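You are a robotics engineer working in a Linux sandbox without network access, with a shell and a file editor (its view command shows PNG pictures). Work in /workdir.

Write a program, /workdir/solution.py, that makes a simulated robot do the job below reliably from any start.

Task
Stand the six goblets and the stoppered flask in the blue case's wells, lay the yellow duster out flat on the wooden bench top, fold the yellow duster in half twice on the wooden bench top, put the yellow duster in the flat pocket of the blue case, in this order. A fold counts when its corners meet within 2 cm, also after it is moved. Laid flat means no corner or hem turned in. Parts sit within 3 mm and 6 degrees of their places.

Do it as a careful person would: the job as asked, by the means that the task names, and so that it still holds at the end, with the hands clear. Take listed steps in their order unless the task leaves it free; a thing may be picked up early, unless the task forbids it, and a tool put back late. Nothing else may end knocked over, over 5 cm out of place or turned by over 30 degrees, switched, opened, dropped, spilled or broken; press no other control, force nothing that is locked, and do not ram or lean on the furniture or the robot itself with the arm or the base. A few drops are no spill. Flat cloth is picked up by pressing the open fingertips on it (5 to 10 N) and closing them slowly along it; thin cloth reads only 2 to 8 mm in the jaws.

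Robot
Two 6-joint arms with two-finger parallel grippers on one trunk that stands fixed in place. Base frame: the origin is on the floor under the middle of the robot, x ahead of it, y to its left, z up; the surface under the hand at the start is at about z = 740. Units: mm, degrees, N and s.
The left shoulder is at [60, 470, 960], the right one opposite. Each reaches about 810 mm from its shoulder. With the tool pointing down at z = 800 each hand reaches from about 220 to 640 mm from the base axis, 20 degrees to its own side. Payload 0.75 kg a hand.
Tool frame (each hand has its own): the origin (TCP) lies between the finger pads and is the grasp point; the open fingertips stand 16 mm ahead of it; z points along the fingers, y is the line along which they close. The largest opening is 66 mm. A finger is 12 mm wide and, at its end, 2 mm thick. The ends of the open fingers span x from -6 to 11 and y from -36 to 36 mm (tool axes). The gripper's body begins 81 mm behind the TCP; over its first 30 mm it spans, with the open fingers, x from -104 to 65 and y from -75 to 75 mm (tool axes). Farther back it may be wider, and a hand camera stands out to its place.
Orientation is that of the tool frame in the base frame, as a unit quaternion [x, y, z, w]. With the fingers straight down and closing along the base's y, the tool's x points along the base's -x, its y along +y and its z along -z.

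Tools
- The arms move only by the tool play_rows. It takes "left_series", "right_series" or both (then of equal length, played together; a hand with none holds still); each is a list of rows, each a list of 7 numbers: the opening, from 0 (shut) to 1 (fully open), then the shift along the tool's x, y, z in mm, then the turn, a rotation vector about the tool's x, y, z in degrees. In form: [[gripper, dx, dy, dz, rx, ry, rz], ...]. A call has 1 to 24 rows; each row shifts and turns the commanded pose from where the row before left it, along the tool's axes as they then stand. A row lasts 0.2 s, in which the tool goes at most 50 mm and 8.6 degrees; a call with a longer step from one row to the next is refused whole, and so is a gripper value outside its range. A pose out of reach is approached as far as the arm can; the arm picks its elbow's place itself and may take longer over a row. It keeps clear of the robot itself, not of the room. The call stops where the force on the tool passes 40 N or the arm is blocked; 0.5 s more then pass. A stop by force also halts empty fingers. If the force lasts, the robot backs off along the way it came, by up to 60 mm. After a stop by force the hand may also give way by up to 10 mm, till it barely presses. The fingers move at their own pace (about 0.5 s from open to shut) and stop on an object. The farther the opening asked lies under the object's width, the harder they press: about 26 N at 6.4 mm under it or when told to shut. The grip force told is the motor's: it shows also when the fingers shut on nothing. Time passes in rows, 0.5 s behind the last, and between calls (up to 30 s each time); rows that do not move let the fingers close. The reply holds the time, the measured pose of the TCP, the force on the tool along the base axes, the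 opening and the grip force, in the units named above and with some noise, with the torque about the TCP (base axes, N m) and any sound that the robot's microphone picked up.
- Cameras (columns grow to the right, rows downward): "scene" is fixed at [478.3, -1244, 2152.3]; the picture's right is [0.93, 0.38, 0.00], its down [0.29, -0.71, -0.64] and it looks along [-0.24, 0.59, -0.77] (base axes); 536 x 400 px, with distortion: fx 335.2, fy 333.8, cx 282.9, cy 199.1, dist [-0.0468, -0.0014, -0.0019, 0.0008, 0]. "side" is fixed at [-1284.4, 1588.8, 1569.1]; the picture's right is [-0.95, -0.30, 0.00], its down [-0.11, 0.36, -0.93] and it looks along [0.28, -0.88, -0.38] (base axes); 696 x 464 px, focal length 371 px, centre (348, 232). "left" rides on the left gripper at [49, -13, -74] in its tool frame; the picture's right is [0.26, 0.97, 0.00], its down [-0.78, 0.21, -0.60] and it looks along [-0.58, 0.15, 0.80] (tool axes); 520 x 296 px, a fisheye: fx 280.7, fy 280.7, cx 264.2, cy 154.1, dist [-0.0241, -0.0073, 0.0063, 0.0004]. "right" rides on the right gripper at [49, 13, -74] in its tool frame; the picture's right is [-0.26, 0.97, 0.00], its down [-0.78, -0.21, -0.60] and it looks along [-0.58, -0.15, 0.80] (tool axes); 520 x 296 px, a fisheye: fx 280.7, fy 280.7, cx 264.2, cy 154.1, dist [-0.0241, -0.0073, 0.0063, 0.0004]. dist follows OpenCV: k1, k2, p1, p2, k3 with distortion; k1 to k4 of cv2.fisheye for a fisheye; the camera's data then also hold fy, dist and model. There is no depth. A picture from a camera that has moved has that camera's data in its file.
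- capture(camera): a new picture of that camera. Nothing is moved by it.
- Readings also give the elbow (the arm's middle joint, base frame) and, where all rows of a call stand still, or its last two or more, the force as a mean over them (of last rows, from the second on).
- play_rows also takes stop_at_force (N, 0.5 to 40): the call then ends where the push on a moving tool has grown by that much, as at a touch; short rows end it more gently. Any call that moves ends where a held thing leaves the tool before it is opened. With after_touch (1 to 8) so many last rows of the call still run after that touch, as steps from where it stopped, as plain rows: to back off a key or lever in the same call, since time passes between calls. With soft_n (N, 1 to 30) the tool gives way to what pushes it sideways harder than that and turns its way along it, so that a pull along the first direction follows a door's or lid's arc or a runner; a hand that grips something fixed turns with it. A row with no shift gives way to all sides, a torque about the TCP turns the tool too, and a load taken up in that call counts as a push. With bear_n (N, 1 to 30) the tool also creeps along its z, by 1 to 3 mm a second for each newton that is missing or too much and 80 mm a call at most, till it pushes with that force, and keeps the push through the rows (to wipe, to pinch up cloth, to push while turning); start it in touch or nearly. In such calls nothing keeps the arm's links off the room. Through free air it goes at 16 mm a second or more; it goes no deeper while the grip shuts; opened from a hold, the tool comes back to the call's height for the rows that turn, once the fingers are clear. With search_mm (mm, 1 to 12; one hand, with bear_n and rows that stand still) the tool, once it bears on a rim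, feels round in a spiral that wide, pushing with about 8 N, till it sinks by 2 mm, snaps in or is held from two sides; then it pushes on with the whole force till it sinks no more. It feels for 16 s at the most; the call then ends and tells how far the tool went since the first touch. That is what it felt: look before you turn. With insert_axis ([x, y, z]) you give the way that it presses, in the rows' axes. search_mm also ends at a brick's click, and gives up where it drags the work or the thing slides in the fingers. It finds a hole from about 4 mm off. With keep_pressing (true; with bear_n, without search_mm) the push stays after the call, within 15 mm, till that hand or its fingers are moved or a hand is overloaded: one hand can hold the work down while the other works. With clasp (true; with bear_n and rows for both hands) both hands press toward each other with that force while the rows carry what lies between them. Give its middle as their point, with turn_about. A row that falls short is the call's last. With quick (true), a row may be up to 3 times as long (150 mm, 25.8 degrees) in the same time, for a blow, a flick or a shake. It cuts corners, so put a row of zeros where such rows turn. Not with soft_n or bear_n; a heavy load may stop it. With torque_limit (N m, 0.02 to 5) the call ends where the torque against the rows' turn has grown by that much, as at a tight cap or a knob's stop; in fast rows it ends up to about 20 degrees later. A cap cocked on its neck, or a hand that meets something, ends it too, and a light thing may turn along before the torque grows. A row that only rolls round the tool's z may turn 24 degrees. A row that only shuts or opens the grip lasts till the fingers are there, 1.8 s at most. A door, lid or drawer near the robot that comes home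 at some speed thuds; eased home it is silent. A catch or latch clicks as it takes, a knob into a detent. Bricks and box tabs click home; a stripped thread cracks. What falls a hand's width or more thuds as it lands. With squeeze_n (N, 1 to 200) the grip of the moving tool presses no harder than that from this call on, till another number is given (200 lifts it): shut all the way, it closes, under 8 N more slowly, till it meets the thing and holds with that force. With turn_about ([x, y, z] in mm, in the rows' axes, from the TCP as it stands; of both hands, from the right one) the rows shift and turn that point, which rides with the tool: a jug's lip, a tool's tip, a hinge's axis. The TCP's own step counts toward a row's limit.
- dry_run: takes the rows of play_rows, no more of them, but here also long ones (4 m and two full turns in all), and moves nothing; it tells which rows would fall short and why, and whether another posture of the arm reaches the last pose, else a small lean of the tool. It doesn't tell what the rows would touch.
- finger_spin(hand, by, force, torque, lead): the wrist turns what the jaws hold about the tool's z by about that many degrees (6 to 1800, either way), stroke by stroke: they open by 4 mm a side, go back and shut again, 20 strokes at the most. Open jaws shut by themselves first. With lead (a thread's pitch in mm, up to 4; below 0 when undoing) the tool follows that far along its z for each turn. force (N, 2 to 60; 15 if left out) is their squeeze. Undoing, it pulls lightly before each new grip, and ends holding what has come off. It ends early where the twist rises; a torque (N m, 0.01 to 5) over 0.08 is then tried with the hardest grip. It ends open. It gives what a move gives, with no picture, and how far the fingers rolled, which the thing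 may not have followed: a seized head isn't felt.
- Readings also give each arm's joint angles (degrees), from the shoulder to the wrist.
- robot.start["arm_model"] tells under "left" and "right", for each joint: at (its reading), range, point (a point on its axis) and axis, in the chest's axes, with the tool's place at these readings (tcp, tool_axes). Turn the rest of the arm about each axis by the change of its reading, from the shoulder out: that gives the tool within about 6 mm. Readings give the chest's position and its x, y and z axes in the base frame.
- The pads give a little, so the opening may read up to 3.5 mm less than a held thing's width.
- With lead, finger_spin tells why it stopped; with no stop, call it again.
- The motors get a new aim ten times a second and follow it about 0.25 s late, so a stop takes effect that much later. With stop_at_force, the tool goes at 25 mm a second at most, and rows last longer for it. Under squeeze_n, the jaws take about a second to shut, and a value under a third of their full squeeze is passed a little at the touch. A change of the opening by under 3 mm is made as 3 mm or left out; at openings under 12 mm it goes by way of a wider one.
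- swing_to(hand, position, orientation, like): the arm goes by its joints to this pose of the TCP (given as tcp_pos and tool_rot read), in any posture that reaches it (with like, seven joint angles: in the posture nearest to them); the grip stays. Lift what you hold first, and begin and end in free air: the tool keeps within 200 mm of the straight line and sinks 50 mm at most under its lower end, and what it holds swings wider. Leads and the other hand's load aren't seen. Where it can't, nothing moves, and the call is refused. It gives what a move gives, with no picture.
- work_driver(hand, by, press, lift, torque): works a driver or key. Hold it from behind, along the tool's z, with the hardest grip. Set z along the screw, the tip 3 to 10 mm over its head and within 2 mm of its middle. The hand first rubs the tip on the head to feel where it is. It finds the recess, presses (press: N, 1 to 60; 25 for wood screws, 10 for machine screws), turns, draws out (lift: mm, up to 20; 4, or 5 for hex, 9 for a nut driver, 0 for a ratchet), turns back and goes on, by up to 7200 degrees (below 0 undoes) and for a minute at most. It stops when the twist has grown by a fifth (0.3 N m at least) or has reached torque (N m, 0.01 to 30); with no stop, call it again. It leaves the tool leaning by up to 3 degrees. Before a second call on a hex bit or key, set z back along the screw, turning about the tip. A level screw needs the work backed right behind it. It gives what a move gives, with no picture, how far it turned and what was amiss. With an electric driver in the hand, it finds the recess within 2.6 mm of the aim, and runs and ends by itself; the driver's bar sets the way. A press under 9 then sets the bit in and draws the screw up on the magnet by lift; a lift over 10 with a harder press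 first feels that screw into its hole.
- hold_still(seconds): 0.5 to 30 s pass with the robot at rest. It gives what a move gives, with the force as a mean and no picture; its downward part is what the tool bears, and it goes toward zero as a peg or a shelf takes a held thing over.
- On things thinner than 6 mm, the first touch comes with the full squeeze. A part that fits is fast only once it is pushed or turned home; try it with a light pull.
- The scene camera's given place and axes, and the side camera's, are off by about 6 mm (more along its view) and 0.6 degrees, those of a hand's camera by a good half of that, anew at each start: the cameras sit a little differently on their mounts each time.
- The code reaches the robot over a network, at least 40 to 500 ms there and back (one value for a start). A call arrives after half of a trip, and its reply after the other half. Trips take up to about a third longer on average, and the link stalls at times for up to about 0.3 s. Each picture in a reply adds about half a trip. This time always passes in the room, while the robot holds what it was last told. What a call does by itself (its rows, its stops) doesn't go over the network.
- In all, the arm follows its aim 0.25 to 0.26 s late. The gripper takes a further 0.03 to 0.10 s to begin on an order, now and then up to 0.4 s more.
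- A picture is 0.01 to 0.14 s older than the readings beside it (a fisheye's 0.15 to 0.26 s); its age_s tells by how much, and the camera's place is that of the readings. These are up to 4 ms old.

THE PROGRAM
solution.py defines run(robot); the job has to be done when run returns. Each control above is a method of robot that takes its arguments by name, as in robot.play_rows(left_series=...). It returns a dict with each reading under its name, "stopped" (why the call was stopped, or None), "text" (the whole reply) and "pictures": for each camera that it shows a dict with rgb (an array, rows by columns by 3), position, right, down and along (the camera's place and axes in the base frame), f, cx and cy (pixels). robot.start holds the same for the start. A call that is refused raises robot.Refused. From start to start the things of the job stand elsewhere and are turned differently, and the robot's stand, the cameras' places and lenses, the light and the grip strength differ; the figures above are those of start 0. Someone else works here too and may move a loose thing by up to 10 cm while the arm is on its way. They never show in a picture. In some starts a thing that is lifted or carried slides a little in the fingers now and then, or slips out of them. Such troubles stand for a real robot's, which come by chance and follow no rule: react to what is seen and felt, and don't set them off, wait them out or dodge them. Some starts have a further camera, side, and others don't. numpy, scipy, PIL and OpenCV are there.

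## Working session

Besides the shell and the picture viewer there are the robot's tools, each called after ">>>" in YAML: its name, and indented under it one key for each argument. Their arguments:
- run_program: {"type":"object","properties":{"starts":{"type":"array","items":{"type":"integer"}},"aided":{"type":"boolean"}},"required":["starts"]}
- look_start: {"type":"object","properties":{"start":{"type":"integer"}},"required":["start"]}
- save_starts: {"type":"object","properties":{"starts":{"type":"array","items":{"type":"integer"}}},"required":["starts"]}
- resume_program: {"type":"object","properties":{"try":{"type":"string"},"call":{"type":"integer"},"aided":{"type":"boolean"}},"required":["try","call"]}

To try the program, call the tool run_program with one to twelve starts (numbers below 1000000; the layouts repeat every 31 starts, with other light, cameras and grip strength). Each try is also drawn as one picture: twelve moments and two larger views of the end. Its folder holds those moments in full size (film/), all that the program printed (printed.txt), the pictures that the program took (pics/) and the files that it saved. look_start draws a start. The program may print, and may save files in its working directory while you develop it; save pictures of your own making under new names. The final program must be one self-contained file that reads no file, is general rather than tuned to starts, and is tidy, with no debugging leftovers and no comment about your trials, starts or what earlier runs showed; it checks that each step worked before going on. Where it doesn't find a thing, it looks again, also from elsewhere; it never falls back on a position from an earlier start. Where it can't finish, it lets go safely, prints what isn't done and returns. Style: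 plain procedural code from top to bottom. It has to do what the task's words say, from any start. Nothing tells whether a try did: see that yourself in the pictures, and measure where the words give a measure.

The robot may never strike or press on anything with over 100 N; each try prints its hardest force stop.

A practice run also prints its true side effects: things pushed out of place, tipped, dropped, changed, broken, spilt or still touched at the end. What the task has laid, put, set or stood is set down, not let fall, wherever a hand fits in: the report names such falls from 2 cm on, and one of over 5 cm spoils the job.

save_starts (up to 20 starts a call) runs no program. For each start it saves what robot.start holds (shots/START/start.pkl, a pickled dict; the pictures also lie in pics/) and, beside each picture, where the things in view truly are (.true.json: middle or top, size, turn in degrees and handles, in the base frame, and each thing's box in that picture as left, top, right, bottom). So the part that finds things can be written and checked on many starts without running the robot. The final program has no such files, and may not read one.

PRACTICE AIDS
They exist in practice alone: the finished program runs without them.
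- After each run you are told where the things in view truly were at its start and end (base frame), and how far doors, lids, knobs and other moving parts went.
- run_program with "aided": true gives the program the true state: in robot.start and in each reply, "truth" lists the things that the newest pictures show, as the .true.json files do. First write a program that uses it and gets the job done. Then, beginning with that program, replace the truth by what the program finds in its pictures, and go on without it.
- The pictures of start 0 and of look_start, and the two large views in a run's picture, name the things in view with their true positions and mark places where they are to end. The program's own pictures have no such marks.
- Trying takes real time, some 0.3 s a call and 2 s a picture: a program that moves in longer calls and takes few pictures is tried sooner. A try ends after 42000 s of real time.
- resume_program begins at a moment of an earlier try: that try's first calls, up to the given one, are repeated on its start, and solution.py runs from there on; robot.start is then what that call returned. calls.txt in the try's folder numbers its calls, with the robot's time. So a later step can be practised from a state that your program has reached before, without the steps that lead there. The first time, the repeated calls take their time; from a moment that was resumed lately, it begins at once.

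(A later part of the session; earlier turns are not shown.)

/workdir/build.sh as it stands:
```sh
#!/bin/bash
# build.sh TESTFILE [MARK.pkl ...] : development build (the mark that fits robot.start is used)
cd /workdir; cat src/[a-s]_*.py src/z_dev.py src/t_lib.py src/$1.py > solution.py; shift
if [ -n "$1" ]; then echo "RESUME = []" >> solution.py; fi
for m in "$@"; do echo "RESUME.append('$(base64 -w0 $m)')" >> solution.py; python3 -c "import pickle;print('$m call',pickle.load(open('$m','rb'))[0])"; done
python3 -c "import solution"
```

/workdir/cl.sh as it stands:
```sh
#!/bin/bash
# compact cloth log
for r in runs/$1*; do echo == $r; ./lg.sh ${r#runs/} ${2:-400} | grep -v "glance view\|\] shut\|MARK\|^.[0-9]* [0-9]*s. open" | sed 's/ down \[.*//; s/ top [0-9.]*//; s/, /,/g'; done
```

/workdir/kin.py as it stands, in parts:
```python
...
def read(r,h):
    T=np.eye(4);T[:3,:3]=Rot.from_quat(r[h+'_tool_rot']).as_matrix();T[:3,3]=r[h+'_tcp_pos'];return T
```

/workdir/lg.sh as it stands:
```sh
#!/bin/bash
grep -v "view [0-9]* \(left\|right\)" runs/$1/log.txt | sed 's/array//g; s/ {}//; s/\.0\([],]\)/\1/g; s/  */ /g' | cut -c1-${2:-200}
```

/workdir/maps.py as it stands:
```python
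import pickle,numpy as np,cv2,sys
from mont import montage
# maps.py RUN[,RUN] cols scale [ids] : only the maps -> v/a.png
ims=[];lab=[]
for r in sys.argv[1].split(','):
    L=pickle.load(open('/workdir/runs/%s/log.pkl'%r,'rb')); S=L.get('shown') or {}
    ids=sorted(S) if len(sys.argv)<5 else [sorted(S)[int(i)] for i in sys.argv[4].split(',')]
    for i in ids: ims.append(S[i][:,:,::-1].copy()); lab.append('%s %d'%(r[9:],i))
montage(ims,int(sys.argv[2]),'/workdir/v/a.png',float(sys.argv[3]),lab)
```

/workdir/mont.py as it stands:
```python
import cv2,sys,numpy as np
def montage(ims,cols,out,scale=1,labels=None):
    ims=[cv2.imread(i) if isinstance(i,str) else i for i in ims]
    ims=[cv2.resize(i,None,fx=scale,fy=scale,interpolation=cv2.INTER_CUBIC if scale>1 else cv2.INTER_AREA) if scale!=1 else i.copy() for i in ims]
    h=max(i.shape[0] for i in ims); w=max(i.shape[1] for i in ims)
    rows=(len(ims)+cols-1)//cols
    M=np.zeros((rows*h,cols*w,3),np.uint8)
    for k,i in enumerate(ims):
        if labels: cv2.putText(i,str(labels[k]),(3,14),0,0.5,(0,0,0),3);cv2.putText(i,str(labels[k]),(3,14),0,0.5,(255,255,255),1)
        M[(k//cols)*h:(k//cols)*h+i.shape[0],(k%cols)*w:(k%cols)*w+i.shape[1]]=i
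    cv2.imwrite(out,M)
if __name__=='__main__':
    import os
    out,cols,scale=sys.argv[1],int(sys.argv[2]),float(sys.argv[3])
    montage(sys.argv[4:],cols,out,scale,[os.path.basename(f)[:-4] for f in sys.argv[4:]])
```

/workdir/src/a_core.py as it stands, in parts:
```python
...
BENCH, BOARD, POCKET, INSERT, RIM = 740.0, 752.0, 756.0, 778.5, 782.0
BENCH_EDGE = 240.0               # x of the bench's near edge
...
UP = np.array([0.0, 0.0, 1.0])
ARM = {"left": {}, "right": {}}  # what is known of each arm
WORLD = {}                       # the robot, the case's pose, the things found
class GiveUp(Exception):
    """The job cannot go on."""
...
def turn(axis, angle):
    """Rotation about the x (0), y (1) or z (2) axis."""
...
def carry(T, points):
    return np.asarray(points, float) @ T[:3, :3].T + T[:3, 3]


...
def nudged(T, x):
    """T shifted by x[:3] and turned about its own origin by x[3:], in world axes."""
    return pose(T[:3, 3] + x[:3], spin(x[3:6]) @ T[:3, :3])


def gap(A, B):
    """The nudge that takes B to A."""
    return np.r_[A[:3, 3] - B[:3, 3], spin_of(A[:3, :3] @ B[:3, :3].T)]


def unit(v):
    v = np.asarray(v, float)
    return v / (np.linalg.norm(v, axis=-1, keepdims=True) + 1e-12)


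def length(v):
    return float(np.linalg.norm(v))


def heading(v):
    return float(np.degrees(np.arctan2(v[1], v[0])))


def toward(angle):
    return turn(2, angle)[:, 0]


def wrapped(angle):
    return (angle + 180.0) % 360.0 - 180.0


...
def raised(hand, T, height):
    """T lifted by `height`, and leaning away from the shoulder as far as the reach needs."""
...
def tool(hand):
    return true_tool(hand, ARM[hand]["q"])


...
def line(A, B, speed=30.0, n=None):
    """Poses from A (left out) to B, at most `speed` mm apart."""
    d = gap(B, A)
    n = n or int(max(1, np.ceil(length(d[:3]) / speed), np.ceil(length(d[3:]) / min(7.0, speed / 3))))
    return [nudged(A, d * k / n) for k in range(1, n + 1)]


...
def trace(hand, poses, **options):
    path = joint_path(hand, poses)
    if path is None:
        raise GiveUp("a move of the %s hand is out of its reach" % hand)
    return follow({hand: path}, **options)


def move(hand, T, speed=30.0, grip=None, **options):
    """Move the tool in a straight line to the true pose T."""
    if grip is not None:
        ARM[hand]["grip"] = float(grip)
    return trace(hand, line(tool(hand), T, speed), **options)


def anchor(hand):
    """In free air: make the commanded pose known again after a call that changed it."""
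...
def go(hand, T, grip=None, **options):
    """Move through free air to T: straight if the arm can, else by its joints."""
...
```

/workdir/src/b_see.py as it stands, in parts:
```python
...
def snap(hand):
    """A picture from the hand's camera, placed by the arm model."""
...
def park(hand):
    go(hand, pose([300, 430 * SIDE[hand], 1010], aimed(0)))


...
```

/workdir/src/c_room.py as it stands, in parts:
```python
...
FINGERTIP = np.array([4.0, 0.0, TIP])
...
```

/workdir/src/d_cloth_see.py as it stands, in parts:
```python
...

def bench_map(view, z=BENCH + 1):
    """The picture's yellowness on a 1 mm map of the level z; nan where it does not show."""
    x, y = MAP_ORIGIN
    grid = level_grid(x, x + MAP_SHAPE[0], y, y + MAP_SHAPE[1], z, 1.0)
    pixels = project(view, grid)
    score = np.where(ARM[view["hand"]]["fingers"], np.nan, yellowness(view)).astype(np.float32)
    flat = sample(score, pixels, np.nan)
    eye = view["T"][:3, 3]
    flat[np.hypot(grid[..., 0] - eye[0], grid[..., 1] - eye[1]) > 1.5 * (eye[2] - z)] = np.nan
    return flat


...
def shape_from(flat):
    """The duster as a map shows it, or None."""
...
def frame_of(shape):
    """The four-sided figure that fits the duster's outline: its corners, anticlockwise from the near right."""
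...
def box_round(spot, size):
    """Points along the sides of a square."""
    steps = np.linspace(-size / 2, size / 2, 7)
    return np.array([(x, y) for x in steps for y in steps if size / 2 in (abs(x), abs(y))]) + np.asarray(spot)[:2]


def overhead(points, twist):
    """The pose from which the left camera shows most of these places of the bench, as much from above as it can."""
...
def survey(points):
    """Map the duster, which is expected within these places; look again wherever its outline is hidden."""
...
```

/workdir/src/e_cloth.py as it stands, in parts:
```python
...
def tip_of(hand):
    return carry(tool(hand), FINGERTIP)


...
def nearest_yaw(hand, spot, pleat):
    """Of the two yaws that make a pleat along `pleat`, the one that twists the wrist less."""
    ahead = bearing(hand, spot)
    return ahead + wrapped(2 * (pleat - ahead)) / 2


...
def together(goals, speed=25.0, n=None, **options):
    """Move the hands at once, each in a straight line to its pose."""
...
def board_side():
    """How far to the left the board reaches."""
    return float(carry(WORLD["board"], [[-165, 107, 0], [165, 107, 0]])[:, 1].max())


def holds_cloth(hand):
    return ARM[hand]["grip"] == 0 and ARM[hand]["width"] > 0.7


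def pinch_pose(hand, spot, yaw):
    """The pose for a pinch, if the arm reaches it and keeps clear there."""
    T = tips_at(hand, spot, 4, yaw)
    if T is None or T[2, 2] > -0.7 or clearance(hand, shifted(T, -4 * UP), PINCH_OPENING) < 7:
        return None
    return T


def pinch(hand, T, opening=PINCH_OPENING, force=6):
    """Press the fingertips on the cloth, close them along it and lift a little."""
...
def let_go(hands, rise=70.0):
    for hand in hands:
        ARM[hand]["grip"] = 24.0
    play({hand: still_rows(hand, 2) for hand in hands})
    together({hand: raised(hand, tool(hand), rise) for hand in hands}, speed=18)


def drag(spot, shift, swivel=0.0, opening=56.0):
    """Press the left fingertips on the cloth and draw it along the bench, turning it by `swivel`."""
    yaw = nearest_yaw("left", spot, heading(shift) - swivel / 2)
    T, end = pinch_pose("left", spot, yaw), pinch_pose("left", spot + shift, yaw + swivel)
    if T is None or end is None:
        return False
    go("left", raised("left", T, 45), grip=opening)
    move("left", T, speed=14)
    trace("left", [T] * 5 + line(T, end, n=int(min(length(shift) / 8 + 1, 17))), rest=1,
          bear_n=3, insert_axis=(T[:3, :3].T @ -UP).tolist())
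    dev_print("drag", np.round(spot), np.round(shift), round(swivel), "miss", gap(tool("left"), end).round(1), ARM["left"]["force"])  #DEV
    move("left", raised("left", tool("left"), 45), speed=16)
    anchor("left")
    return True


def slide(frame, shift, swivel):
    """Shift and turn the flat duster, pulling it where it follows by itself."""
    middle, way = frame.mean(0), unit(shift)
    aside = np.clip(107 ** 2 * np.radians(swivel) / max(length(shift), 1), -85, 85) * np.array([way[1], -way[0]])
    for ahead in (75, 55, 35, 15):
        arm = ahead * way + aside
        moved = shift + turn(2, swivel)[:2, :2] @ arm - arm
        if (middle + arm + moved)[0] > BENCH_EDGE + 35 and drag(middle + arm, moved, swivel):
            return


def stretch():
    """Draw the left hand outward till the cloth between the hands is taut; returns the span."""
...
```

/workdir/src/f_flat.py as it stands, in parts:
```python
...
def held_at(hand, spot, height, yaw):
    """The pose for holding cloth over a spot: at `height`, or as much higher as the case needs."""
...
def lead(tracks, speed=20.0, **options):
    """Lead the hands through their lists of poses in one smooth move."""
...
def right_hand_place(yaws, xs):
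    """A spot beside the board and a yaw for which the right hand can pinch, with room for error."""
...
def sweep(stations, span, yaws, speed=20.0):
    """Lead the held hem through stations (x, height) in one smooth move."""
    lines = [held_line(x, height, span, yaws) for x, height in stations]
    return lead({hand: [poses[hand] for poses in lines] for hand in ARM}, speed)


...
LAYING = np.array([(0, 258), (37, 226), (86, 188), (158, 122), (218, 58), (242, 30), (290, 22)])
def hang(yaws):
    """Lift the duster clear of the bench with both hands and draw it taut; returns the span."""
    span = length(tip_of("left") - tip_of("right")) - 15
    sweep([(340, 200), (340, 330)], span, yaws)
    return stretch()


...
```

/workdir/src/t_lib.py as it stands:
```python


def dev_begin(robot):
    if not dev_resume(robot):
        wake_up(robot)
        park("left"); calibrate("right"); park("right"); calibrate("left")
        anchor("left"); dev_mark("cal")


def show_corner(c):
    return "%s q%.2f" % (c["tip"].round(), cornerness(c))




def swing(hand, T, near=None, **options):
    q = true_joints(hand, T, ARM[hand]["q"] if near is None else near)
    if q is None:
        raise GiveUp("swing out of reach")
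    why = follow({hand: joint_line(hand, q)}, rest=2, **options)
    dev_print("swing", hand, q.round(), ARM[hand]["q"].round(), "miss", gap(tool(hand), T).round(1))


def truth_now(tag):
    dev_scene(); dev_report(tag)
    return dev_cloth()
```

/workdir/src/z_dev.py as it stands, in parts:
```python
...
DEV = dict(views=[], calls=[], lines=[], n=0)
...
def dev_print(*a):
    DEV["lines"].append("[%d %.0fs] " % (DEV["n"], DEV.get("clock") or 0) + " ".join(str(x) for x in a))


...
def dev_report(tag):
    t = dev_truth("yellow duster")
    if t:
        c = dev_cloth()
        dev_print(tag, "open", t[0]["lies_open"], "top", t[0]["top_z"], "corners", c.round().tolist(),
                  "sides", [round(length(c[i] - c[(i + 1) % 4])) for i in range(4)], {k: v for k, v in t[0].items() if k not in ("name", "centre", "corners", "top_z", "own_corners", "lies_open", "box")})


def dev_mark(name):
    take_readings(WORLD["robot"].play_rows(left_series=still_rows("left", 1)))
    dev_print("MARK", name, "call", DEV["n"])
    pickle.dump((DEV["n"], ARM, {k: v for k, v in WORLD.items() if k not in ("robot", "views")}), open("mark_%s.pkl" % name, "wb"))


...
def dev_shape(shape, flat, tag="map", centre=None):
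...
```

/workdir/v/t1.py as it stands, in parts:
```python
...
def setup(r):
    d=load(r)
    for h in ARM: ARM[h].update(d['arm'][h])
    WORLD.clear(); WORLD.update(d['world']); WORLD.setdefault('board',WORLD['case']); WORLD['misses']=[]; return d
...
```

View /workdir/v/a.png

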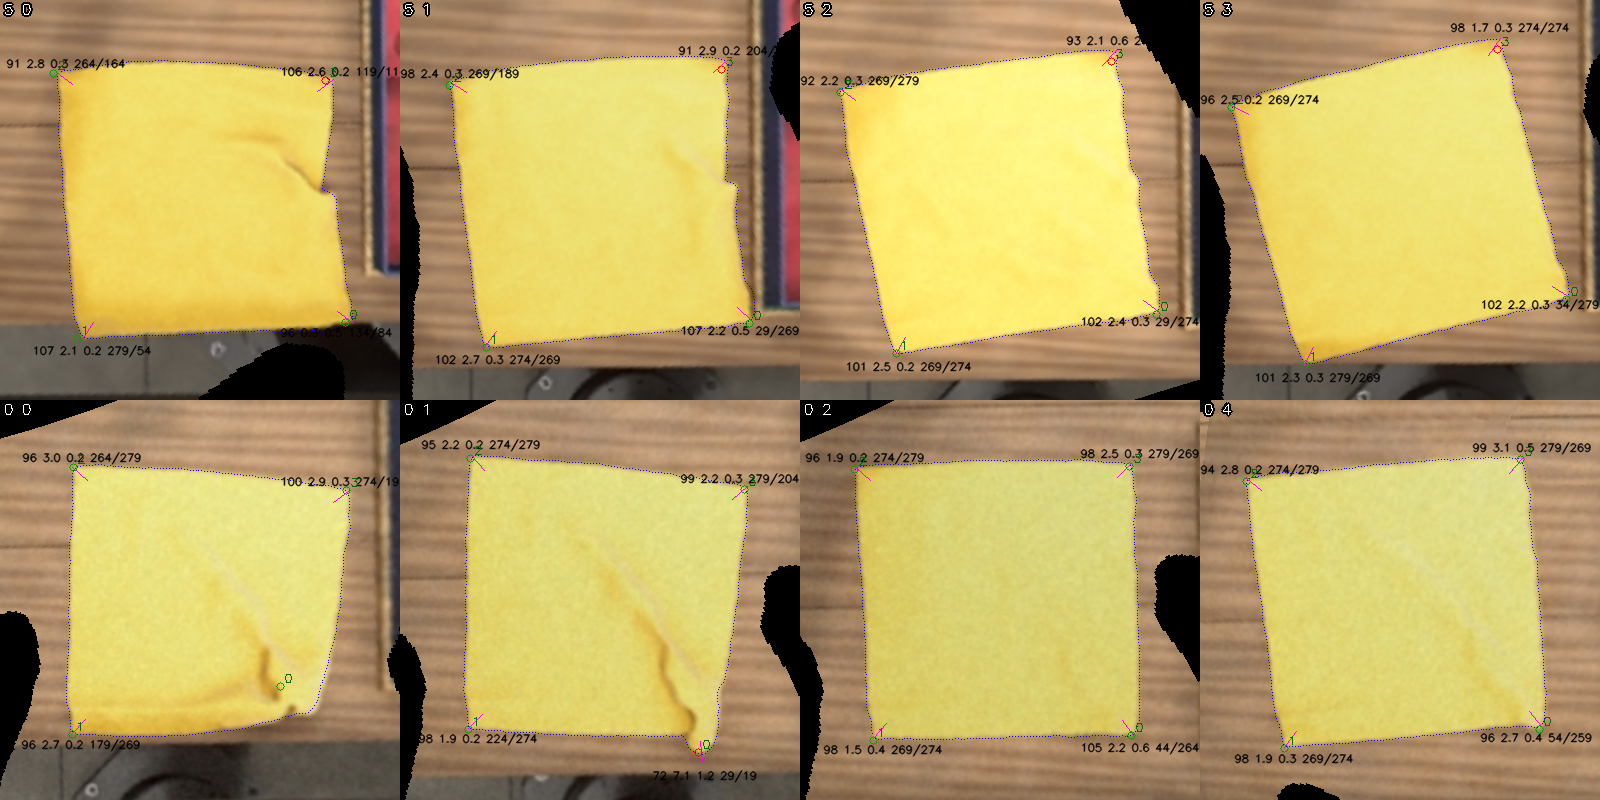

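```bash
cd /workdir
python - <<'E'
p='src/e_cloth.py'; s=open(p).read()
a=s.index("def drag("); b=s.index("def slide(")
s=s[:a]+'''def drag(spot, shift, swivel=0.0, opening=56.0):
    """Press the left fingertips on the cloth and draw it along the bench, turning it by `swivel`."""
    yaw = nearest_yaw("left", spot, heading(shift) - swivel / 2)
    T, end = pinch_pose("left", spot, yaw), pinch_pose("left", spot + shift, yaw + swivel)
    if T is None or end is None:
        return False
    go("left", raised("left", T, 45), grip=opening)
    move("left", T, speed=14)
    press = dict(bear_n=3, insert_axis=(T[:3, :3].T @ -UP).tolist())
    trace("left", [T] * 5 + line(T, end, n=int(min(max(length(shift) / 8, abs(swivel) / 4) + 1, 17))), rest=1, **press)
    dev_print("drag", np.round(spot), np.round(shift), round(swivel), "miss", gap(tool("left"), end).round(1), ARM["left"]["force"])  #DEV
    miss = gap(end, tool("left")) * (1, 1, 0, 0, 0, 1)
    if length(miss[:2]) > 5:
        trace("left", line(tool("left"), nudged(tool("left"), 0.7 * miss), n=3), rest=1, **press)
        dev_print(" then", gap(tool("left"), end).round(1), ARM["left"]["force"])  #DEV
    move("left", raised("left", tool("left"), 45), speed=16)
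    anchor("left")
    return True


'''+s[b:]
open(p,'w').write(s)
E
cat > src/f_fold.py <<'E'


# ---------------------------------------------------------------- folding

def hem_pinches(frame):
    """Pinches for both hands at the ends of the near hem, with their pleats along it; None if out of reach."""
    along, inward = unit(frame[3] - frame[0]), unit(frame[1] + frame[2] - frame[0] - frame[3])
    left = pinch_pose("left", frame[3] + 28 * inward - 14 * along, heading(-along))
    for off in (0, -6, 6, -12):
        right = pinch_pose("right", frame[0] + 28 * inward + 14 * along, heading(along) + off)
        if left is not None and right is not None and min(frame[[0, 3], 0]) > BENCH_EDGE - 2:
            return {"right": right, "left": left}
    return None


def take_near_hem(shape):
    """Slide the flat duster to where both hands reach it and pinch the ends of its near hem."""
    spot, yaw = right_hand_place((86, 80), (320, 310, 300))
    goal = spot + turn(2, yaw - 90)[:2, :2] @ (110, 124)
    for _ in range(6):
        frame = frame_of(shape)
        poses = hem_pinches(frame)
        dev_print("frame", frame.round().tolist(), "goal", goal.round(), yaw); dev_report("")  #DEV
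        if poses is not None:
            return pinch("left", poses["left"]) and pinch("right", poses["right"])
        slide(frame, goal - frame.mean(0), yaw - heading(frame[3] + frame[2] - frame[0] - frame[1]))
        shape = survey(box_round(goal, 320))
    return False


def lower_hem():
    """The line of the hem that trails behind the hands, as the left camera sees it: x at the y of each hand."""
    shape = shape_from(bench_map(snap("left"), slant=2.2))
    dev_shape(shape, None, "glance", (350, board_side() + 170))  #DEV
    ys = {hand: tip_of(hand)[1] for hand in ARM}
    points = shape["outline"][~shape["doubtful"]]
    points = points[(points[:, 1] > ys["right"] + 15) & (points[:, 1] < ys["left"] - 15) & (points[:, 0] < tip_of("left")[0] - 90)]
    fit = np.polyfit(points[:, 1], points[:, 0], 1)
    dev_print("hem", len(points), points[:, 1].min().round(), points[:, 1].max().round(), np.std(np.polyval(fit, points[:, 1]) - points[:, 0]).round(1), {h: (np.polyval(fit, y).round(), y.round()) for h, y in ys.items()}); dev_report("")  #DEV
    return {hand: np.polyval(fit, y) for hand, y in ys.items()}


def first_fold():
    """Lay the lower half of the hanging duster away from the robot, and the upper half back over it."""
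    yaws = {"right": 90, "left": -90}
    span = hang(yaws) - 8
    dev_mark("hung")  #DEV
    ys = {"right": board_side() + 50, "left": board_side() + 50 + span}
    stations = [(212, 290), (212, 205), (300, 150), (380, 115), (440, 105)]
    lead({hand: [held_at(hand, (x, ys[hand]), height, yaws[hand]) for x, height in stations] for hand in ARM}, rest=3)
    hem = lower_hem()
    stations = [(135, 100), (95, 82), (62, 50), (44, 20)]
    for st in (stations[:2], stations[2:]):
        lead({hand: [held_at(hand, (hem[hand] + x, ys[hand]), height, yaws[hand]) for x, height in st] for hand in ARM}, speed=12, rest=2)
        snap("left"); dev_print([tip_of(h).round() for h in ARM]); dev_report("back")  #DEV
    let_go(list(ARM))
E
python - <<'E'
p='/workdir/src/d_cloth_see.py'; s=open(p).read()
s=s.replace("def bench_map(view, z=BENCH + 1):","def bench_map(view, z=BENCH + 1, slant=1.5):").replace("> 1.5 * (eye[2] - z)]","> slant * (eye[2] - z)]")
open(p,'w').write(s)
E
cat > src/t_f1.py <<'E'

def main(robot):
    dev_begin(robot)
    if not holds_cloth("left"):
        shape = survey(box_round((410, board_side() + 200), 340))
        if not take_near_hem(shape): return
        truth_now("pinched"); dev_mark("pinched")
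    first_fold()
    park("right"); shape = survey(box_round((340, board_side() + 180), 300)); dev_report("folded")
    dev_print("frame", frame_of(shape).round().tolist()); dev_mark("fold1")
E
./build.sh t_f1 runs/049_start5/mark_ironed.pkl runs/050_start0/mark_ironed.pkl; tail -1 runs/049*/calls.txt; tail -1 runs/050*/calls.txt
cd v; cat > q3.py <<'E'
from t1 import *
for r in ('049_start5','050_start0'):
    d=setup(r); WORLD['rods']=[]
    print(right_hand_place((86,80),(320,310,300)))
    ys={"right": board_side() + 50, "left": board_side() + 50 + 245}
    for x,h in [(212, 290), (212, 205), (300, 150), (380, 115), (440, 105),(410,100),(340,50),(320,20),(300,20)]:
        Ts=[held_at(hand,(x,ys[hand]),h,y) for hand,y in (('right',90),('left',-90))]
        print(x,h,[None if T is None else (round(carry(T,FINGERTIP)[2]-740),round(np.degrees(np.arccos(-T[2,2]))),round(heading(T[:2,1])-90)) for T in Ts])
E
python q3.py
```

```text
runs/049_start5/mark_ironed.pkl call 121
runs/050_start0/mark_ironed.pkl call 123
121 226.9 s play_rows
123 238.8 s play_rows
(array([300. , 148.6]), 80)
212 290 [(290, 32, 90), (290, 0, -90)]
212 205 [(205, 24, 90), (205, 0, -90)]
300 150 [(150, 28, 90), (150, 0, -90)]
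380 115 [(115, 34, 82), (115, 0, -90)]
440 105 [(105, 42, 69), (105, 0, -90)]
410 100 [(100, 38, 75), (100, 0, -90)]
340 50 [(50, 28, 89), (50, 0, -90)]
320 20 [(20, 28, 90), (20, 0, -90)]
300 20 [(20, 24, 90), (20, 0, -90)]
(array([320. ,  55.8]), 86)
212 290 [(290, 10, 90), (290, 0, -90)]
212 205 [(205, 0, 90), (205, 0, -90)]
300 150 [(150, 4, 90), (150, 0, -90)]
380 115 [(115, 12, 86), (115, 0, -90)]
440 105 [(105, 22, 82), (105, 0, -90)]
410 100 [(100, 16, 84), (100, 0, -90)]
340 50 [(50, 4, 90), (50, 0, -90)]
320 20 [(20, 0, 90), (20, 0, -90)]
300 20 [(20, 0, 90), (20, 0, -90)]
```

>>> resume_program:
  try: "049_start5"
  call: 121
  aided: true

```text
start 5: the program ran to its end; ended at 336 s after 53 calls; force stops 0; side effects: none; picture: runs/051_start5/film.png
truly, at the start (base frame, mm): small goblet middle [320.0, -175.0, 782.0], turned -90.0 degrees; small goblet middle [544.0, -304.0, 782.0], turned 91.0 degrees; small goblet middle [402.0, -183.0, 782.0], turned 148.0 degrees; small goblet middle [356.0, -273.0, 782.0], turned -117.0 degrees; small goblet middle [473.0, -201.0, 782.0], turned 78.0 degrees; small goblet middle [460.0, -260.0, 782.0], turned -90.0 degrees; engraved flask middle [555.0, -175.0, 805.0], turned -90.0 degrees; flask stopper middle [523.0, -251.0, 771.0], turned -90.0 degrees; yellow duster middle [470.0, 350.0, 756.0], its own corners [[368.0, 333.0, 741.0], [398.0, 370.0, 766.0], [571.0, 409.0, 741.0], [481.0, 261.0, 741.0]], 28% lying open; wooden bench top top [630.0, 110.0, 740.0], turned 90.0 degrees; flat pocket of the blue case top [385.0, -17.0, 756.0], turned 90.0 degrees; goblet set board middle [445.0, -110.0, 753.0], turned -90.0 degrees; blue presentation case middle [445.0, -17.0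, 767.0], turned -90.0 degrees
truly, at the end (base frame, mm): small goblet middle [320.0, -175.0, 782.0], turned -90.0 degrees; small goblet middle [544.0, -304.0, 782.0], turned 91.0 degrees; small goblet middle [402.0, -183.0, 782.0], turned 148.0 degrees; small goblet middle [356.0, -273.0, 782.0], turned -117.0 degrees; small goblet middle [473.0, -201.0, 782.0], turned 78.0 degrees; small goblet middle [460.0, -260.0, 782.0], turned -90.0 degrees; engraved flask middle [555.0, -175.0, 805.0], turned -90.0 degrees; flask stopper middle [523.0, -251.0, 771.0], turned -90.0 degrees; yellow duster middle [357.0, 274.0, 743.0], its own corners [[339.0, 133.0, 741.0], [300.0, 387.0, 743.0], [295.0, 414.0, 753.0], [291.0, 141.0, 741.0]], 49% lying open; wooden bench top top [630.0, 110.0, 740.0], turned 90.0 degrees; flat pocket of the blue case top [385.0, -17.0, 756.0], turned 90.0 degrees; goblet set board middle [445.0, -110.0, 753.0], turned -90.0 degrees
```

>>> resume_program:
  try: "050_start0"
  call: 123
  aided: true

```text
start 0: the program ran to its end; ended at 334 s after 42 calls; force stops 0; side effects: none; picture: runs/052_start0/film.png
truly, at the start (base frame, mm): small goblet middle [298.0, -294.0, 782.0], turned -166.0 degrees; small goblet middle [320.0, -360.0, 782.0], turned -90.0 degrees; small goblet middle [403.0, -401.0, 782.0], turned -44.0 degrees; small goblet middle [371.0, -333.0, 782.0], turned 104.0 degrees; small goblet middle [476.0, -309.0, 782.0], turned 21.0 degrees; small goblet middle [460.0, -360.0, 782.0], turned -90.0 degrees; engraved flask middle [555.0, -275.0, 805.0], turned -90.0 degrees; flask stopper middle [586.0, -402.0, 771.0], turned -147.0 degrees; yellow duster middle [487.0, 283.0,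 756.0], its own corners [[417.0, 275.0, 741.0], [419.0, 335.0, 764.0], [610.0, 336.0, 741.0], [460.0, 209.0, 745.0]], 25% lying open; wooden bench top top [630.0, 10.0, 740.0], turned 90.0 degrees; flat pocket of the blue case top [384.0, -117.0, 756.0], turned 90.0 degrees; goblet set board middle [445.0, -210.0, 753.0], turned -90.0 degrees; blue presentation case middle [445.0, -117.0, 767.0], turned -90.0 degrees; goblet set leaflet middle [797.0, -202.0, 873.0], turned -97.0 degrees
truly, at the end (base frame, mm): small goblet middle [298.0, -294.0, 782.0], turned -166.0 degrees; small goblet middle [320.0, -360.0, 782.0], turned -90.0 degrees; small goblet middle [403.0, -401.0, 782.0], turned -44.0 degrees; small goblet middle [371.0, -333.0, 782.0], turned 104.0 degrees; small goblet middle [476.0, -309.0, 782.0], turned 21.0 degrees; small goblet middle [460.0, -360.0, 782.0], turned -90.0 degrees; engraved flask middle [555.0, -275.0, 805.0], turned -90.0 degrees; flask stopper middle [586.0, -402.0, 771.0], turned -147.0 degrees; yellow duster middle [346.0, 156.0, 745.0], its own corners [[304.0, 23.0, 742.0], [314.0, 290.0, 741.0], [277.0, 290.0, 745.0], [288.0, 17.0, 741.0]], 48% lying open; wooden bench top top [630.0, 10.0, 740.0], turned 90.0 degrees; flat pocket of the blue case top [384.0, -117.0, 756.0], turned 90.0 degrees; goblet set board middle [445.0, -210.0, 753.0], turned -90.0 degrees; blue presentation case middle [445.0, -117.0, 767.0], turned -90.0 degrees
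```

```bash
cd /workdir && ./cl.sh 051; ./cl.sh 052; python maps.py 051_start5,052_start0 5 0.8 && echo ok
```

```text
== runs/051_start5
[123 230s] map view 0 n 1 area 76887.0 open 0.97
[123 230s] frame [[290,104],[555,175],[491,447],[226,375]] goal [430. 252.] 80
[126 239s] drag [498. 310.] [ 44. -69.] -23 miss [ 3.4 1.5 -2.4 0.1 -0.4 -0. ] [-12.9 7.1 7.6]
[130 245s] map view 1 n 1 area 77146.0 open 0.95
[130 245s] frame [[279,112],[557,104],[567,384],[288,385]] goal [430. 252.] 80
[134 256s] drag [430. 359.] [23. 3.] -8 miss [ 1.2 -3.4 -2.1 0. -0.5 -0.2] [-8.9 1.6 7.5]
[139 266s] map view 2 n 1 area 75815.0 open 0.95
[139 266s] frame [[279,123],[554,99],[582,376],[313,397]] goal [430. 252.] 80
[142 272s] pinch left [340. 381. 744.] yaw -97 tilt 0
[143 276s] stopped: stopped in row 7 (left hand): the held thing left the tool; the commanded pose is now the measured one
[150 288s] pinch right [308. 135. 744.] yaw 83 tilt 24
[154 295s] pinched open 0.91 corners [[285,128,749],[321,381,753],[568,381,741],[527,111,752]] sides [256,247,274,243]
[157 304s] stretch [ 1.6 19.5 -1.5] span 255 [(1.6,([ 5.4,-2.2,2.4])),(1.6,([ 4.4,8.2,-2.8]))]
[163 314s] hem 48 326.0 373.0 0.4 {'left': (np.float64(283.0),np.float64(389.0)),'right': (np.float64(280.0),np.float64(145.0))}
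[165 317s] [([378.,390.,823.]),([376.,145.,828.])]
[165 317s] back open 0.5 corners [[373,135,798],[357,388,814],[290,416,751],[287,143,741]] sides [254,96,273,103]
[167 320s] [([327.,390.,761.]),([325.,144.,760.])]
[167 320s] back open 0.5 corners [[335,135,741],[306,387,752],[290,416,752],[287,143,741]] sides [254,33,273,48]
[173 335s] map view 6 n 1 area 39789.0 open 0.49
[173 335s] folded open 0.49 corners [[336,135,741],[295,389,743],[290,416,753],[287,143,741]] sides [257,29,273,49]
[173 335s] frame [[284,130],[425,133],[421,414],[281,413]]
[174 336s] real time 309
== runs/052_start0
[128 253s] map view 1 n 2 area 75456.0 open 0.97
[128 253s] frame [[315,75],[583,100],[562,381],[288,344]] goal [438. 172.] 86
[133 265s] pinch left [318. 333. 744.] yaw -85 tilt 0
[140 284s] pinch right [341. 92. 744.] yaw -265 tilt 18
[144 293s] pinched open 0.86 corners [[333,73,755],[313,341,745],[540,371,741],[555,98,741]] sides [269,230,273,223]
[147 302s] stretch [ 1.6 16.4 -2.3] span 243 [(2.2,([ 6.6,-5.4,3.3])),(2.2,([ 0.3,2. ,-5.4]))]
[153 313s] hem 57 215.0 271.0 0.4 {'left': (np.float64(265.0),np.float64(286.0)),'right': (np.float64(266.0),np.float64(49.0))}
[155 316s] [([362.,285.,823.]),([362.,48.,815.])]
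[155 316s] back open 0.52 corners [[350,32,817],[356,296,807],[263,295,745],[279,22,741]] sides [264,112,273,104]
[157 319s] [([311.,285.,762.]),([311.,48.,757.])]
[157 319s] back open 0.48 corners [[300,33,763],[304,295,747],[263,295,745],[279,22,741]] sides [263,41,273,32]
[164 332s] map view 6 n 2 area 38297.0 open 0.48
[164 332s] folded open 0.48 corners [[295,29,742],[300,296,741],[263,295,745],[279,22,741]] sides [267,37,273,17]
[164 332s] frame [[274,16],[399,21],[407,303],[262,298]]
[165 334s] real time 255
ok
```

View /workdir/v/a.png

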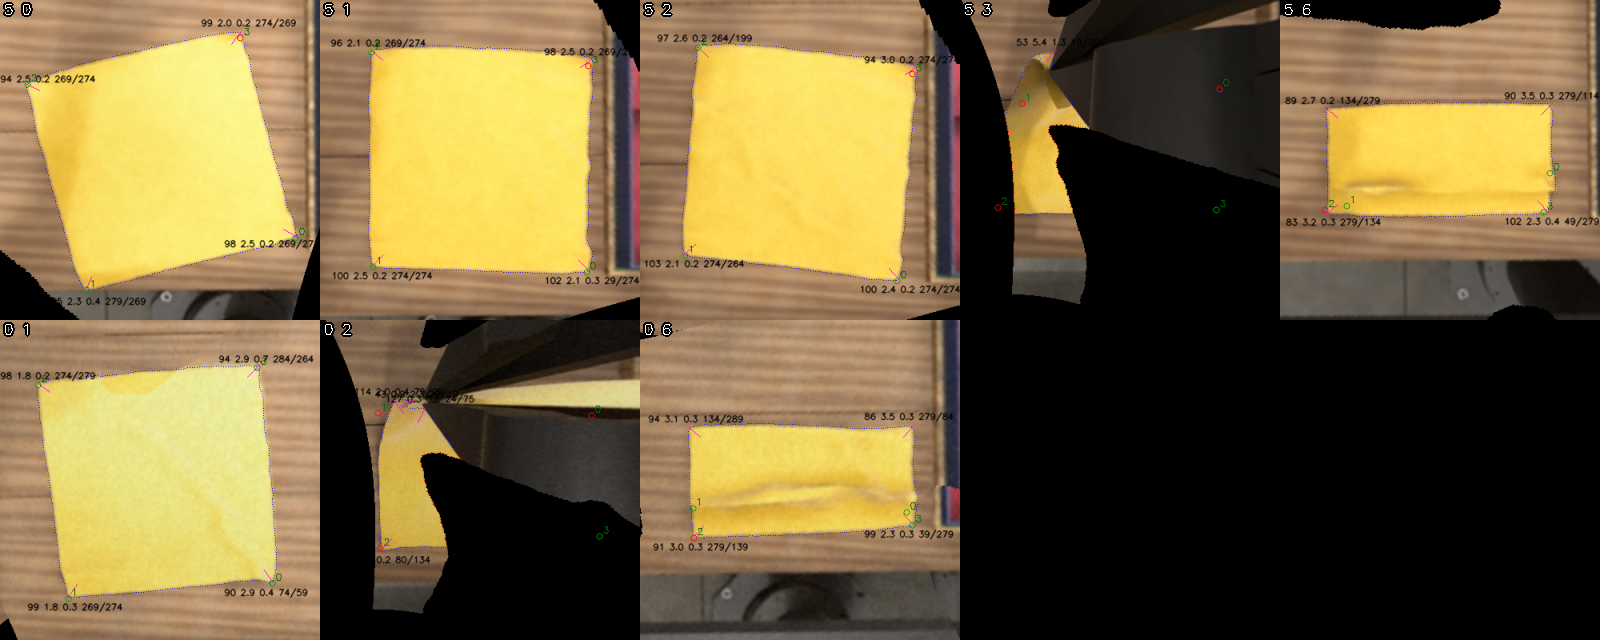

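```bash
cd /workdir
cp src/f_fold.py v/old_drape_fold.py; cat > src/f_fold.py <<'E'


# ---------------------------------------------------------------- folding

# As LAYING, for cloth that hangs doubled.
HALF_LAYING = np.array([(0, 138), (24, 114), (60, 86), (104, 48), (130, 18), (144, 8)])


def middle_pinches(frame):
    """Pinches for both hands at the middles of the side hems, with their pleats in line; None if out of reach."""
    right, left = (frame[0] + frame[1]) / 2, (frame[2] + frame[3]) / 2
    across = unit(left - right)
    poses = {"right": pinch_pose("right", right + 14 * across, heading(across)),
             "left": pinch_pose("left", left - 14 * across, heading(-across))}
    return None if any(T is None for T in poses.values()) else poses


def folding_place():
    """Where the flat duster's middle is to lie, and the fold's heading, for the right hand to reach its hem."""
    plans = []
    for x, y, yaw in product(range(300, 420, 10), board_side() + np.arange(50, 100, 5), range(62, 92, 4)):
        corners = np.array([x, y]) + np.array([(-140, -14), (140, -14)]) @ turn(2, 90 - yaw)[:2, :2]
        if corners[0, 0] > BENCH_EDGE - 55 and corners[1, 1] > board_side() + 14:
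            plans.append((np.array([x, y]), yaw, min(corners[0, 0], BENCH_EDGE + 10)))
    for slack in (10, 7, 4, 0):
        errors = np.vstack([np.zeros(3), slack * np.eye(3), -slack * np.eye(3)]) * (1, 1, 0.5)
        for spot, yaw, _ in sorted(plans, key=lambda plan: -plan[2]):
            if all(pinch_pose("right", spot + error[:2], yaw + error[2]) is not None for error in errors):
                dev_print("folding place", spot, yaw, slack)  #DEV
                return spot + 125 * toward(yaw)[:2], yaw
    raise GiveUp("the right hand cannot reach the bench beside the case")


def take_middles(shape):
    """Slide the flat duster to where both hands reach it, and pinch the middles of its side hems."""
    goal, yaw = folding_place()
    for _ in range(7):
        frame = frame_of(shape)
        frame = np.roll(frame, -int(np.argmin([abs(wrapped(heading(frame[k - 1] - frame[k]) - yaw)) for k in range(4)])), 0)
        poses = middle_pinches(frame)
        dev_print("frame", frame.round().tolist(), "goal", goal.round(), yaw); dev_report("")  #DEV
        if poses is not None:
            dev_mark("placed")  #DEV
            return pinch("left", poses["left"]) and pinch("right", poses["right"])
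        slide(frame, goal - frame.mean(0), yaw - heading(frame[3] + frame[2] - frame[0] - frame[1]))
        shape = survey(box_round(goal, 330))
    return False


def first_fold():
    """Lift the duster by its middle line till both halves hang together, and lay them down."""
    yaws = {"right": 90, "left": -90}
    together({hand: raised(hand, tool(hand), 150) for hand in ARM}, speed=14)
    span = length(tip_of("left") - tip_of("right"))
    sweep([(440, 170)], span - 5, yaws)
    span = stretch() - 10
    dev_mark("fold1up"); truth_now("hanging")  #DEV
    sweep([(440 - ahead, height) for ahead, height in HALF_LAYING], span, yaws, speed=14)
    truth_now("laid")  #DEV
    let_go(list(ARM))
E
cat > src/t_f1.py <<'E'

def main(robot):
    dev_begin(robot)
    if not holds_cloth("left"):
        shape = survey(box_round((410, board_side() + 200), 340))
        if not take_middles(shape): return
        truth_now("pinched"); dev_mark("pinched")
    first_fold()
    park("right"); shape = survey(box_round((360, board_side() + 180), 300)); dev_report("folded")
    dev_print("frame", frame_of(shape).round().tolist()); dev_mark("fold1")
E
./build.sh t_f1 runs/049_start5/mark_ironed.pkl runs/050_start0/mark_ironed.pkl
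cd v; cat > q3.py <<'E'
from t1 import *
for r in ('049_start5','050_start0'):
    d=setup(r); WORLD['rods']=[]
    t=time.time(); print(folding_place(), DEV['lines'][-1],time.time()-t)
E
python q3.py
```

```text
runs/049_start5/mark_ironed.pkl call 121
runs/050_start0/mark_ironed.pkl call 123
(array([330. , 273.6]), 90) [0 0s] folding place [330.  148.6] 90 4 6.771321773529053
(array([390. , 175.8]), 90) [0 0s] folding place [390.   50.8] 90 10 0.04346466064453125
```

```bash
cd /workdir && python - <<'E'
p='src/f_fold.py'; s=open(p).read()
s=s.replace("""    right, left = (frame[0] + frame[1]) / 2, (frame[2] + frame[3]) / 2
""","""    right, left = ((near + far) / 2 if min(frame[:, 0]) > BENCH_EDGE - 5 else far + 139 * unit(near - far)
                   for near, far in (frame[[0, 1]], frame[[3, 2]]))
""")
open(p,'w').write(s)
E
./build.sh t_f1 runs/049_start5/mark_ironed.pkl runs/050_start0/mark_ironed.pkl
```

```text
runs/049_start5/mark_ironed.pkl call 121
runs/050_start0/mark_ironed.pkl call 123
```

>>> resume_program:
  try: "049_start5"
  call: 121
  aided: true

```text
start 5: the program ran to its end; ended at 266 s after 22 calls; force stops 0; side effects: none; picture: runs/053_start5/film.png
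truly, at the start (base frame, mm): small goblet middle [320.0, -175.0, 782.0], turned -90.0 degrees; small goblet middle [544.0, -304.0, 782.0], turned 91.0 degrees; small goblet middle [402.0, -183.0, 782.0], turned 148.0 degrees; small goblet middle [356.0, -273.0, 782.0], turned -117.0 degrees; small goblet middle [473.0, -201.0, 782.0], turned 78.0 degrees; small goblet middle [460.0, -260.0, 782.0], turned -90.0 degrees; engraved flask middle [555.0, -175.0, 805.0], turned -90.0 degrees; flask stopper middle [523.0, -251.0, 771.0], turned -90.0 degrees; yellow duster middle [470.0, 350.0, 756.0], its own corners [[368.0, 333.0, 741.0], [398.0, 370.0, 766.0], [571.0, 409.0, 741.0], [481.0, 261.0, 741.0]], 28% lying open; wooden bench top top [630.0, 110.0, 740.0], turned 90.0 degrees; flat pocket of the blue case top [385.0, -17.0, 756.0], turned 90.0 degrees; goblet set board middle [445.0, -110.0, 753.0], turned -90.0 degrees; blue presentation case middle [445.0, -17.0, 767.0], turned -90.0 degrees
truly, at the end (base frame, mm): small goblet middle [320.0, -175.0, 782.0], turned -90.0 degrees; small goblet middle [544.0, -304.0, 782.0], turned 91.0 degrees; small goblet middle [402.0, -183.0, 782.0], turned 148.0 degrees; small goblet middle [356.0, -273.0, 782.0], turned -117.0 degrees; small goblet middle [473.0, -201.0, 782.0], turned 78.0 degrees; small goblet middle [460.0, -260.0, 782.0], turned -90.0 degrees; engraved flask middle [555.0, -175.0, 805.0], turned -90.0 degrees; flask stopper middle [523.0, -251.0, 771.0], turned -90.0 degrees; yellow duster middle [341.0, 268.0, 741.0], its own corners [[225.0, 113.0, 738.0], [224.0, 377.0, 709.0], [454.0, 422.0, 741.0], [481.0, 155.0, 752.0]], 92% lying open; wooden bench top top [630.0, 110.0, 740.0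], turned 90.0 degrees; flat pocket of the blue case top [385.0, -17.0, 756.0], turned 90.0 degrees; goblet set board middle [445.0, -110.0, 753.0], turned -90.0 degrees
```

>>> resume_program:
  try: "050_start0"
  call: 123
  aided: true

```text
start 0: the program ran to its end; ended at 338 s after 47 calls; force stops 0; side effects: none; picture: runs/054_start0/film.png
truly, at the start (base frame, mm): small goblet middle [298.0, -294.0, 782.0], turned -166.0 degrees; small goblet middle [320.0, -360.0, 782.0], turned -90.0 degrees; small goblet middle [403.0, -401.0, 782.0], turned -44.0 degrees; small goblet middle [371.0, -333.0, 782.0], turned 104.0 degrees; small goblet middle [476.0, -309.0, 782.0], turned 21.0 degrees; small goblet middle [460.0, -360.0, 782.0], turned -90.0 degrees; engraved flask middle [555.0, -275.0, 805.0], turned -90.0 degrees; flask stopper middle [586.0, -402.0, 771.0], turned -147.0 degrees; yellow duster middle [487.0, 283.0, 756.0], its own corners [[417.0, 275.0, 741.0], [419.0, 335.0, 764.0], [610.0, 336.0, 741.0], [460.0, 209.0, 745.0]], 25% lying open; wooden bench top top [630.0, 10.0, 740.0], turned 90.0 degrees; flat pocket of the blue case top [384.0, -117.0, 756.0], turned 90.0 degrees; goblet set board middle [445.0, -210.0, 753.0], turned -90.0 degrees; blue presentation case middle [445.0, -117.0, 767.0], turned -90.0 degrees; goblet set leaflet middle [797.0, -202.0, 873.0], turned -97.0 degrees
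truly, at the end (base frame, mm): small goblet middle [298.0, -294.0, 782.0], turned -166.0 degrees; small goblet middle [320.0, -360.0, 782.0], turned -90.0 degrees; small goblet middle [403.0, -401.0, 782.0], turned -44.0 degrees; small goblet middle [371.0, -333.0, 782.0], turned 104.0 degrees; small goblet middle [476.0, -309.0, 782.0], turned 21.0 degrees; small goblet middle [460.0, -360.0, 782.0], turned -90.0 degrees; engraved flask middle [555.0, -275.0, 805.0], turned -90.0 degrees; flask stopper middle [586.0, -402.0, 771.0], turned -147.0 degrees; yellow duster middle [365.0, 177.0, 742.0], its own corners [[429.0, 39.0, 743.0], [423.0, 309.0, 741.0], [418.0, 324.0, 741.0], [433.0, 49.0, 744.0]], 50% lying open; wooden bench top top [630.0, 10.0, 740.0], turned 90.0 degrees; flat pocket of the blue case top [384.0, -117.0, 756.0], turned 90.0 degrees; goblet set board middle [445.0, -210.0, 753.0], turned -90.0 degrees; blue presentation case middle [445.0, -117.0, 767.0], turned -90.0 degrees
```

```bash
cd /workdir && ./cl.sh 053; ./cl.sh 054; python maps.py 053_start5,054_start0 5 0.8 && echo ok
```

```text
== runs/053_start5
[123 230s] map view 0 n 1 area 77278.0 open 0.97
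[123 230s] folding place [330. 148.6] 90 4
[123 230s] frame [[290,103],[556,174],[491,447],[226,374]] goal [330. 274.] 90
[126 246s] drag [356. 230.] [-70. 8.] -13 miss [ 8.2 -5.4 -0.6 -1.5 -1.5 -0.8] [ 6.4 -5.1 9.1]
[127 248s] then [ 4.3 -5. -0.3 -2.2 -2.1 -0. ] [ 6.5 -3.3 8.6]
[131 254s] map view 1 n 1 area 70890.0 open 0.92
[131 254s] frame [[219,108],[488,151],[456,425],[173,376]] goal [330. 274.] 90
[133 256s] map view 2 n 1 area 70842.0 open 0.92
[133 256s] frame [[219,108],[488,152],[456,425],[173,377]] goal [330. 274.] 90
[135 258s] map view 3 n 1 area 70891.0 open 0.92
[135 258s] frame [[220,108],[489,152],[455,425],[173,377]] goal [330. 274.] 90
[137 260s] map view 4 n 1 area 70848.0 open 0.92
[137 260s] frame [[218,108],[488,152],[455,425],[172,376]] goal [330. 274.] 90
[139 262s] map view 5 n 1 area 70863.0 open 0.92
[139 262s] frame [[219,108],[488,152],[456,425],[173,376]] goal [330. 274.] 90
[141 263s] map view 6 n 1 area 70894.0 open 0.92
[141 263s] frame [[219,107],[488,151],[456,425],[173,376]] goal [330. 274.] 90
[143 265s] map view 7 n 1 area 70849.0 open 0.92
[143 265s] real time 61
== runs/054_start0
[128 253s] map view 1 n 2 area 76215.0 open 0.97
[128 253s] folding place [390. 50.8] 90 10
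[128 253s] frame [[314,74],[586,98],[561,381],[288,344]] goal [390. 176.] 90
[131 262s] drag [396. 160.] [-53. -44.] -5 miss [13.2 -4.3 -1.2 -1.6 -2. -0.3] [ 2.7 -0.8 7.6]
[132 263s] then [ 4.1 -10.4 -0.3 -2.9 -2.9 0. ] [ 7.5 -9.5 -1.3]
[138 274s] map view 3 n 2 area 76319.0 open 0.97
[138 274s] frame [[267,18],[545,51],[515,327],[246,293]] goal [390. 176.] 90
[143 284s] pinch left [382. 296. 744.] yaw -85 tilt 0
[150 298s] pinch right [405. 49. 744.] yaw -265 tilt 16
[154 308s] pinched open 0.88 corners [[288,25,741],[256,292,741],[487,332,741],[526,61,741]] sides [269,234,274,241]
[158 318s] stretch [ 1.4 15.3 -5.6] span 258 [(1.6,([ 7.9,-5. ,-0.3])),(1.9,([16.9,20.6,0.4]))]
[162 320s] hanging open 0.1 corners [[446,48,784],[435,313,792],[431,324,807],[447,54,787]] sides [265,19,271,7]
[164 325s] laid open 0.49 corners [[419,47,743],[408,317,741],[404,332,741],[422,57,744]] sides [270,16,275,11]
[169 336s] map view 4 n 1 area 39405.0 open 0.5
[169 336s] folded open 0.5 corners [[420,47,743],[409,317,741],[404,332,741],[423,57,744]] sides [270,16,275,11]
[169 336s] frame [[287,41],[432,40],[413,334],[280,315]]
[170 337s] real time 290
ok
```

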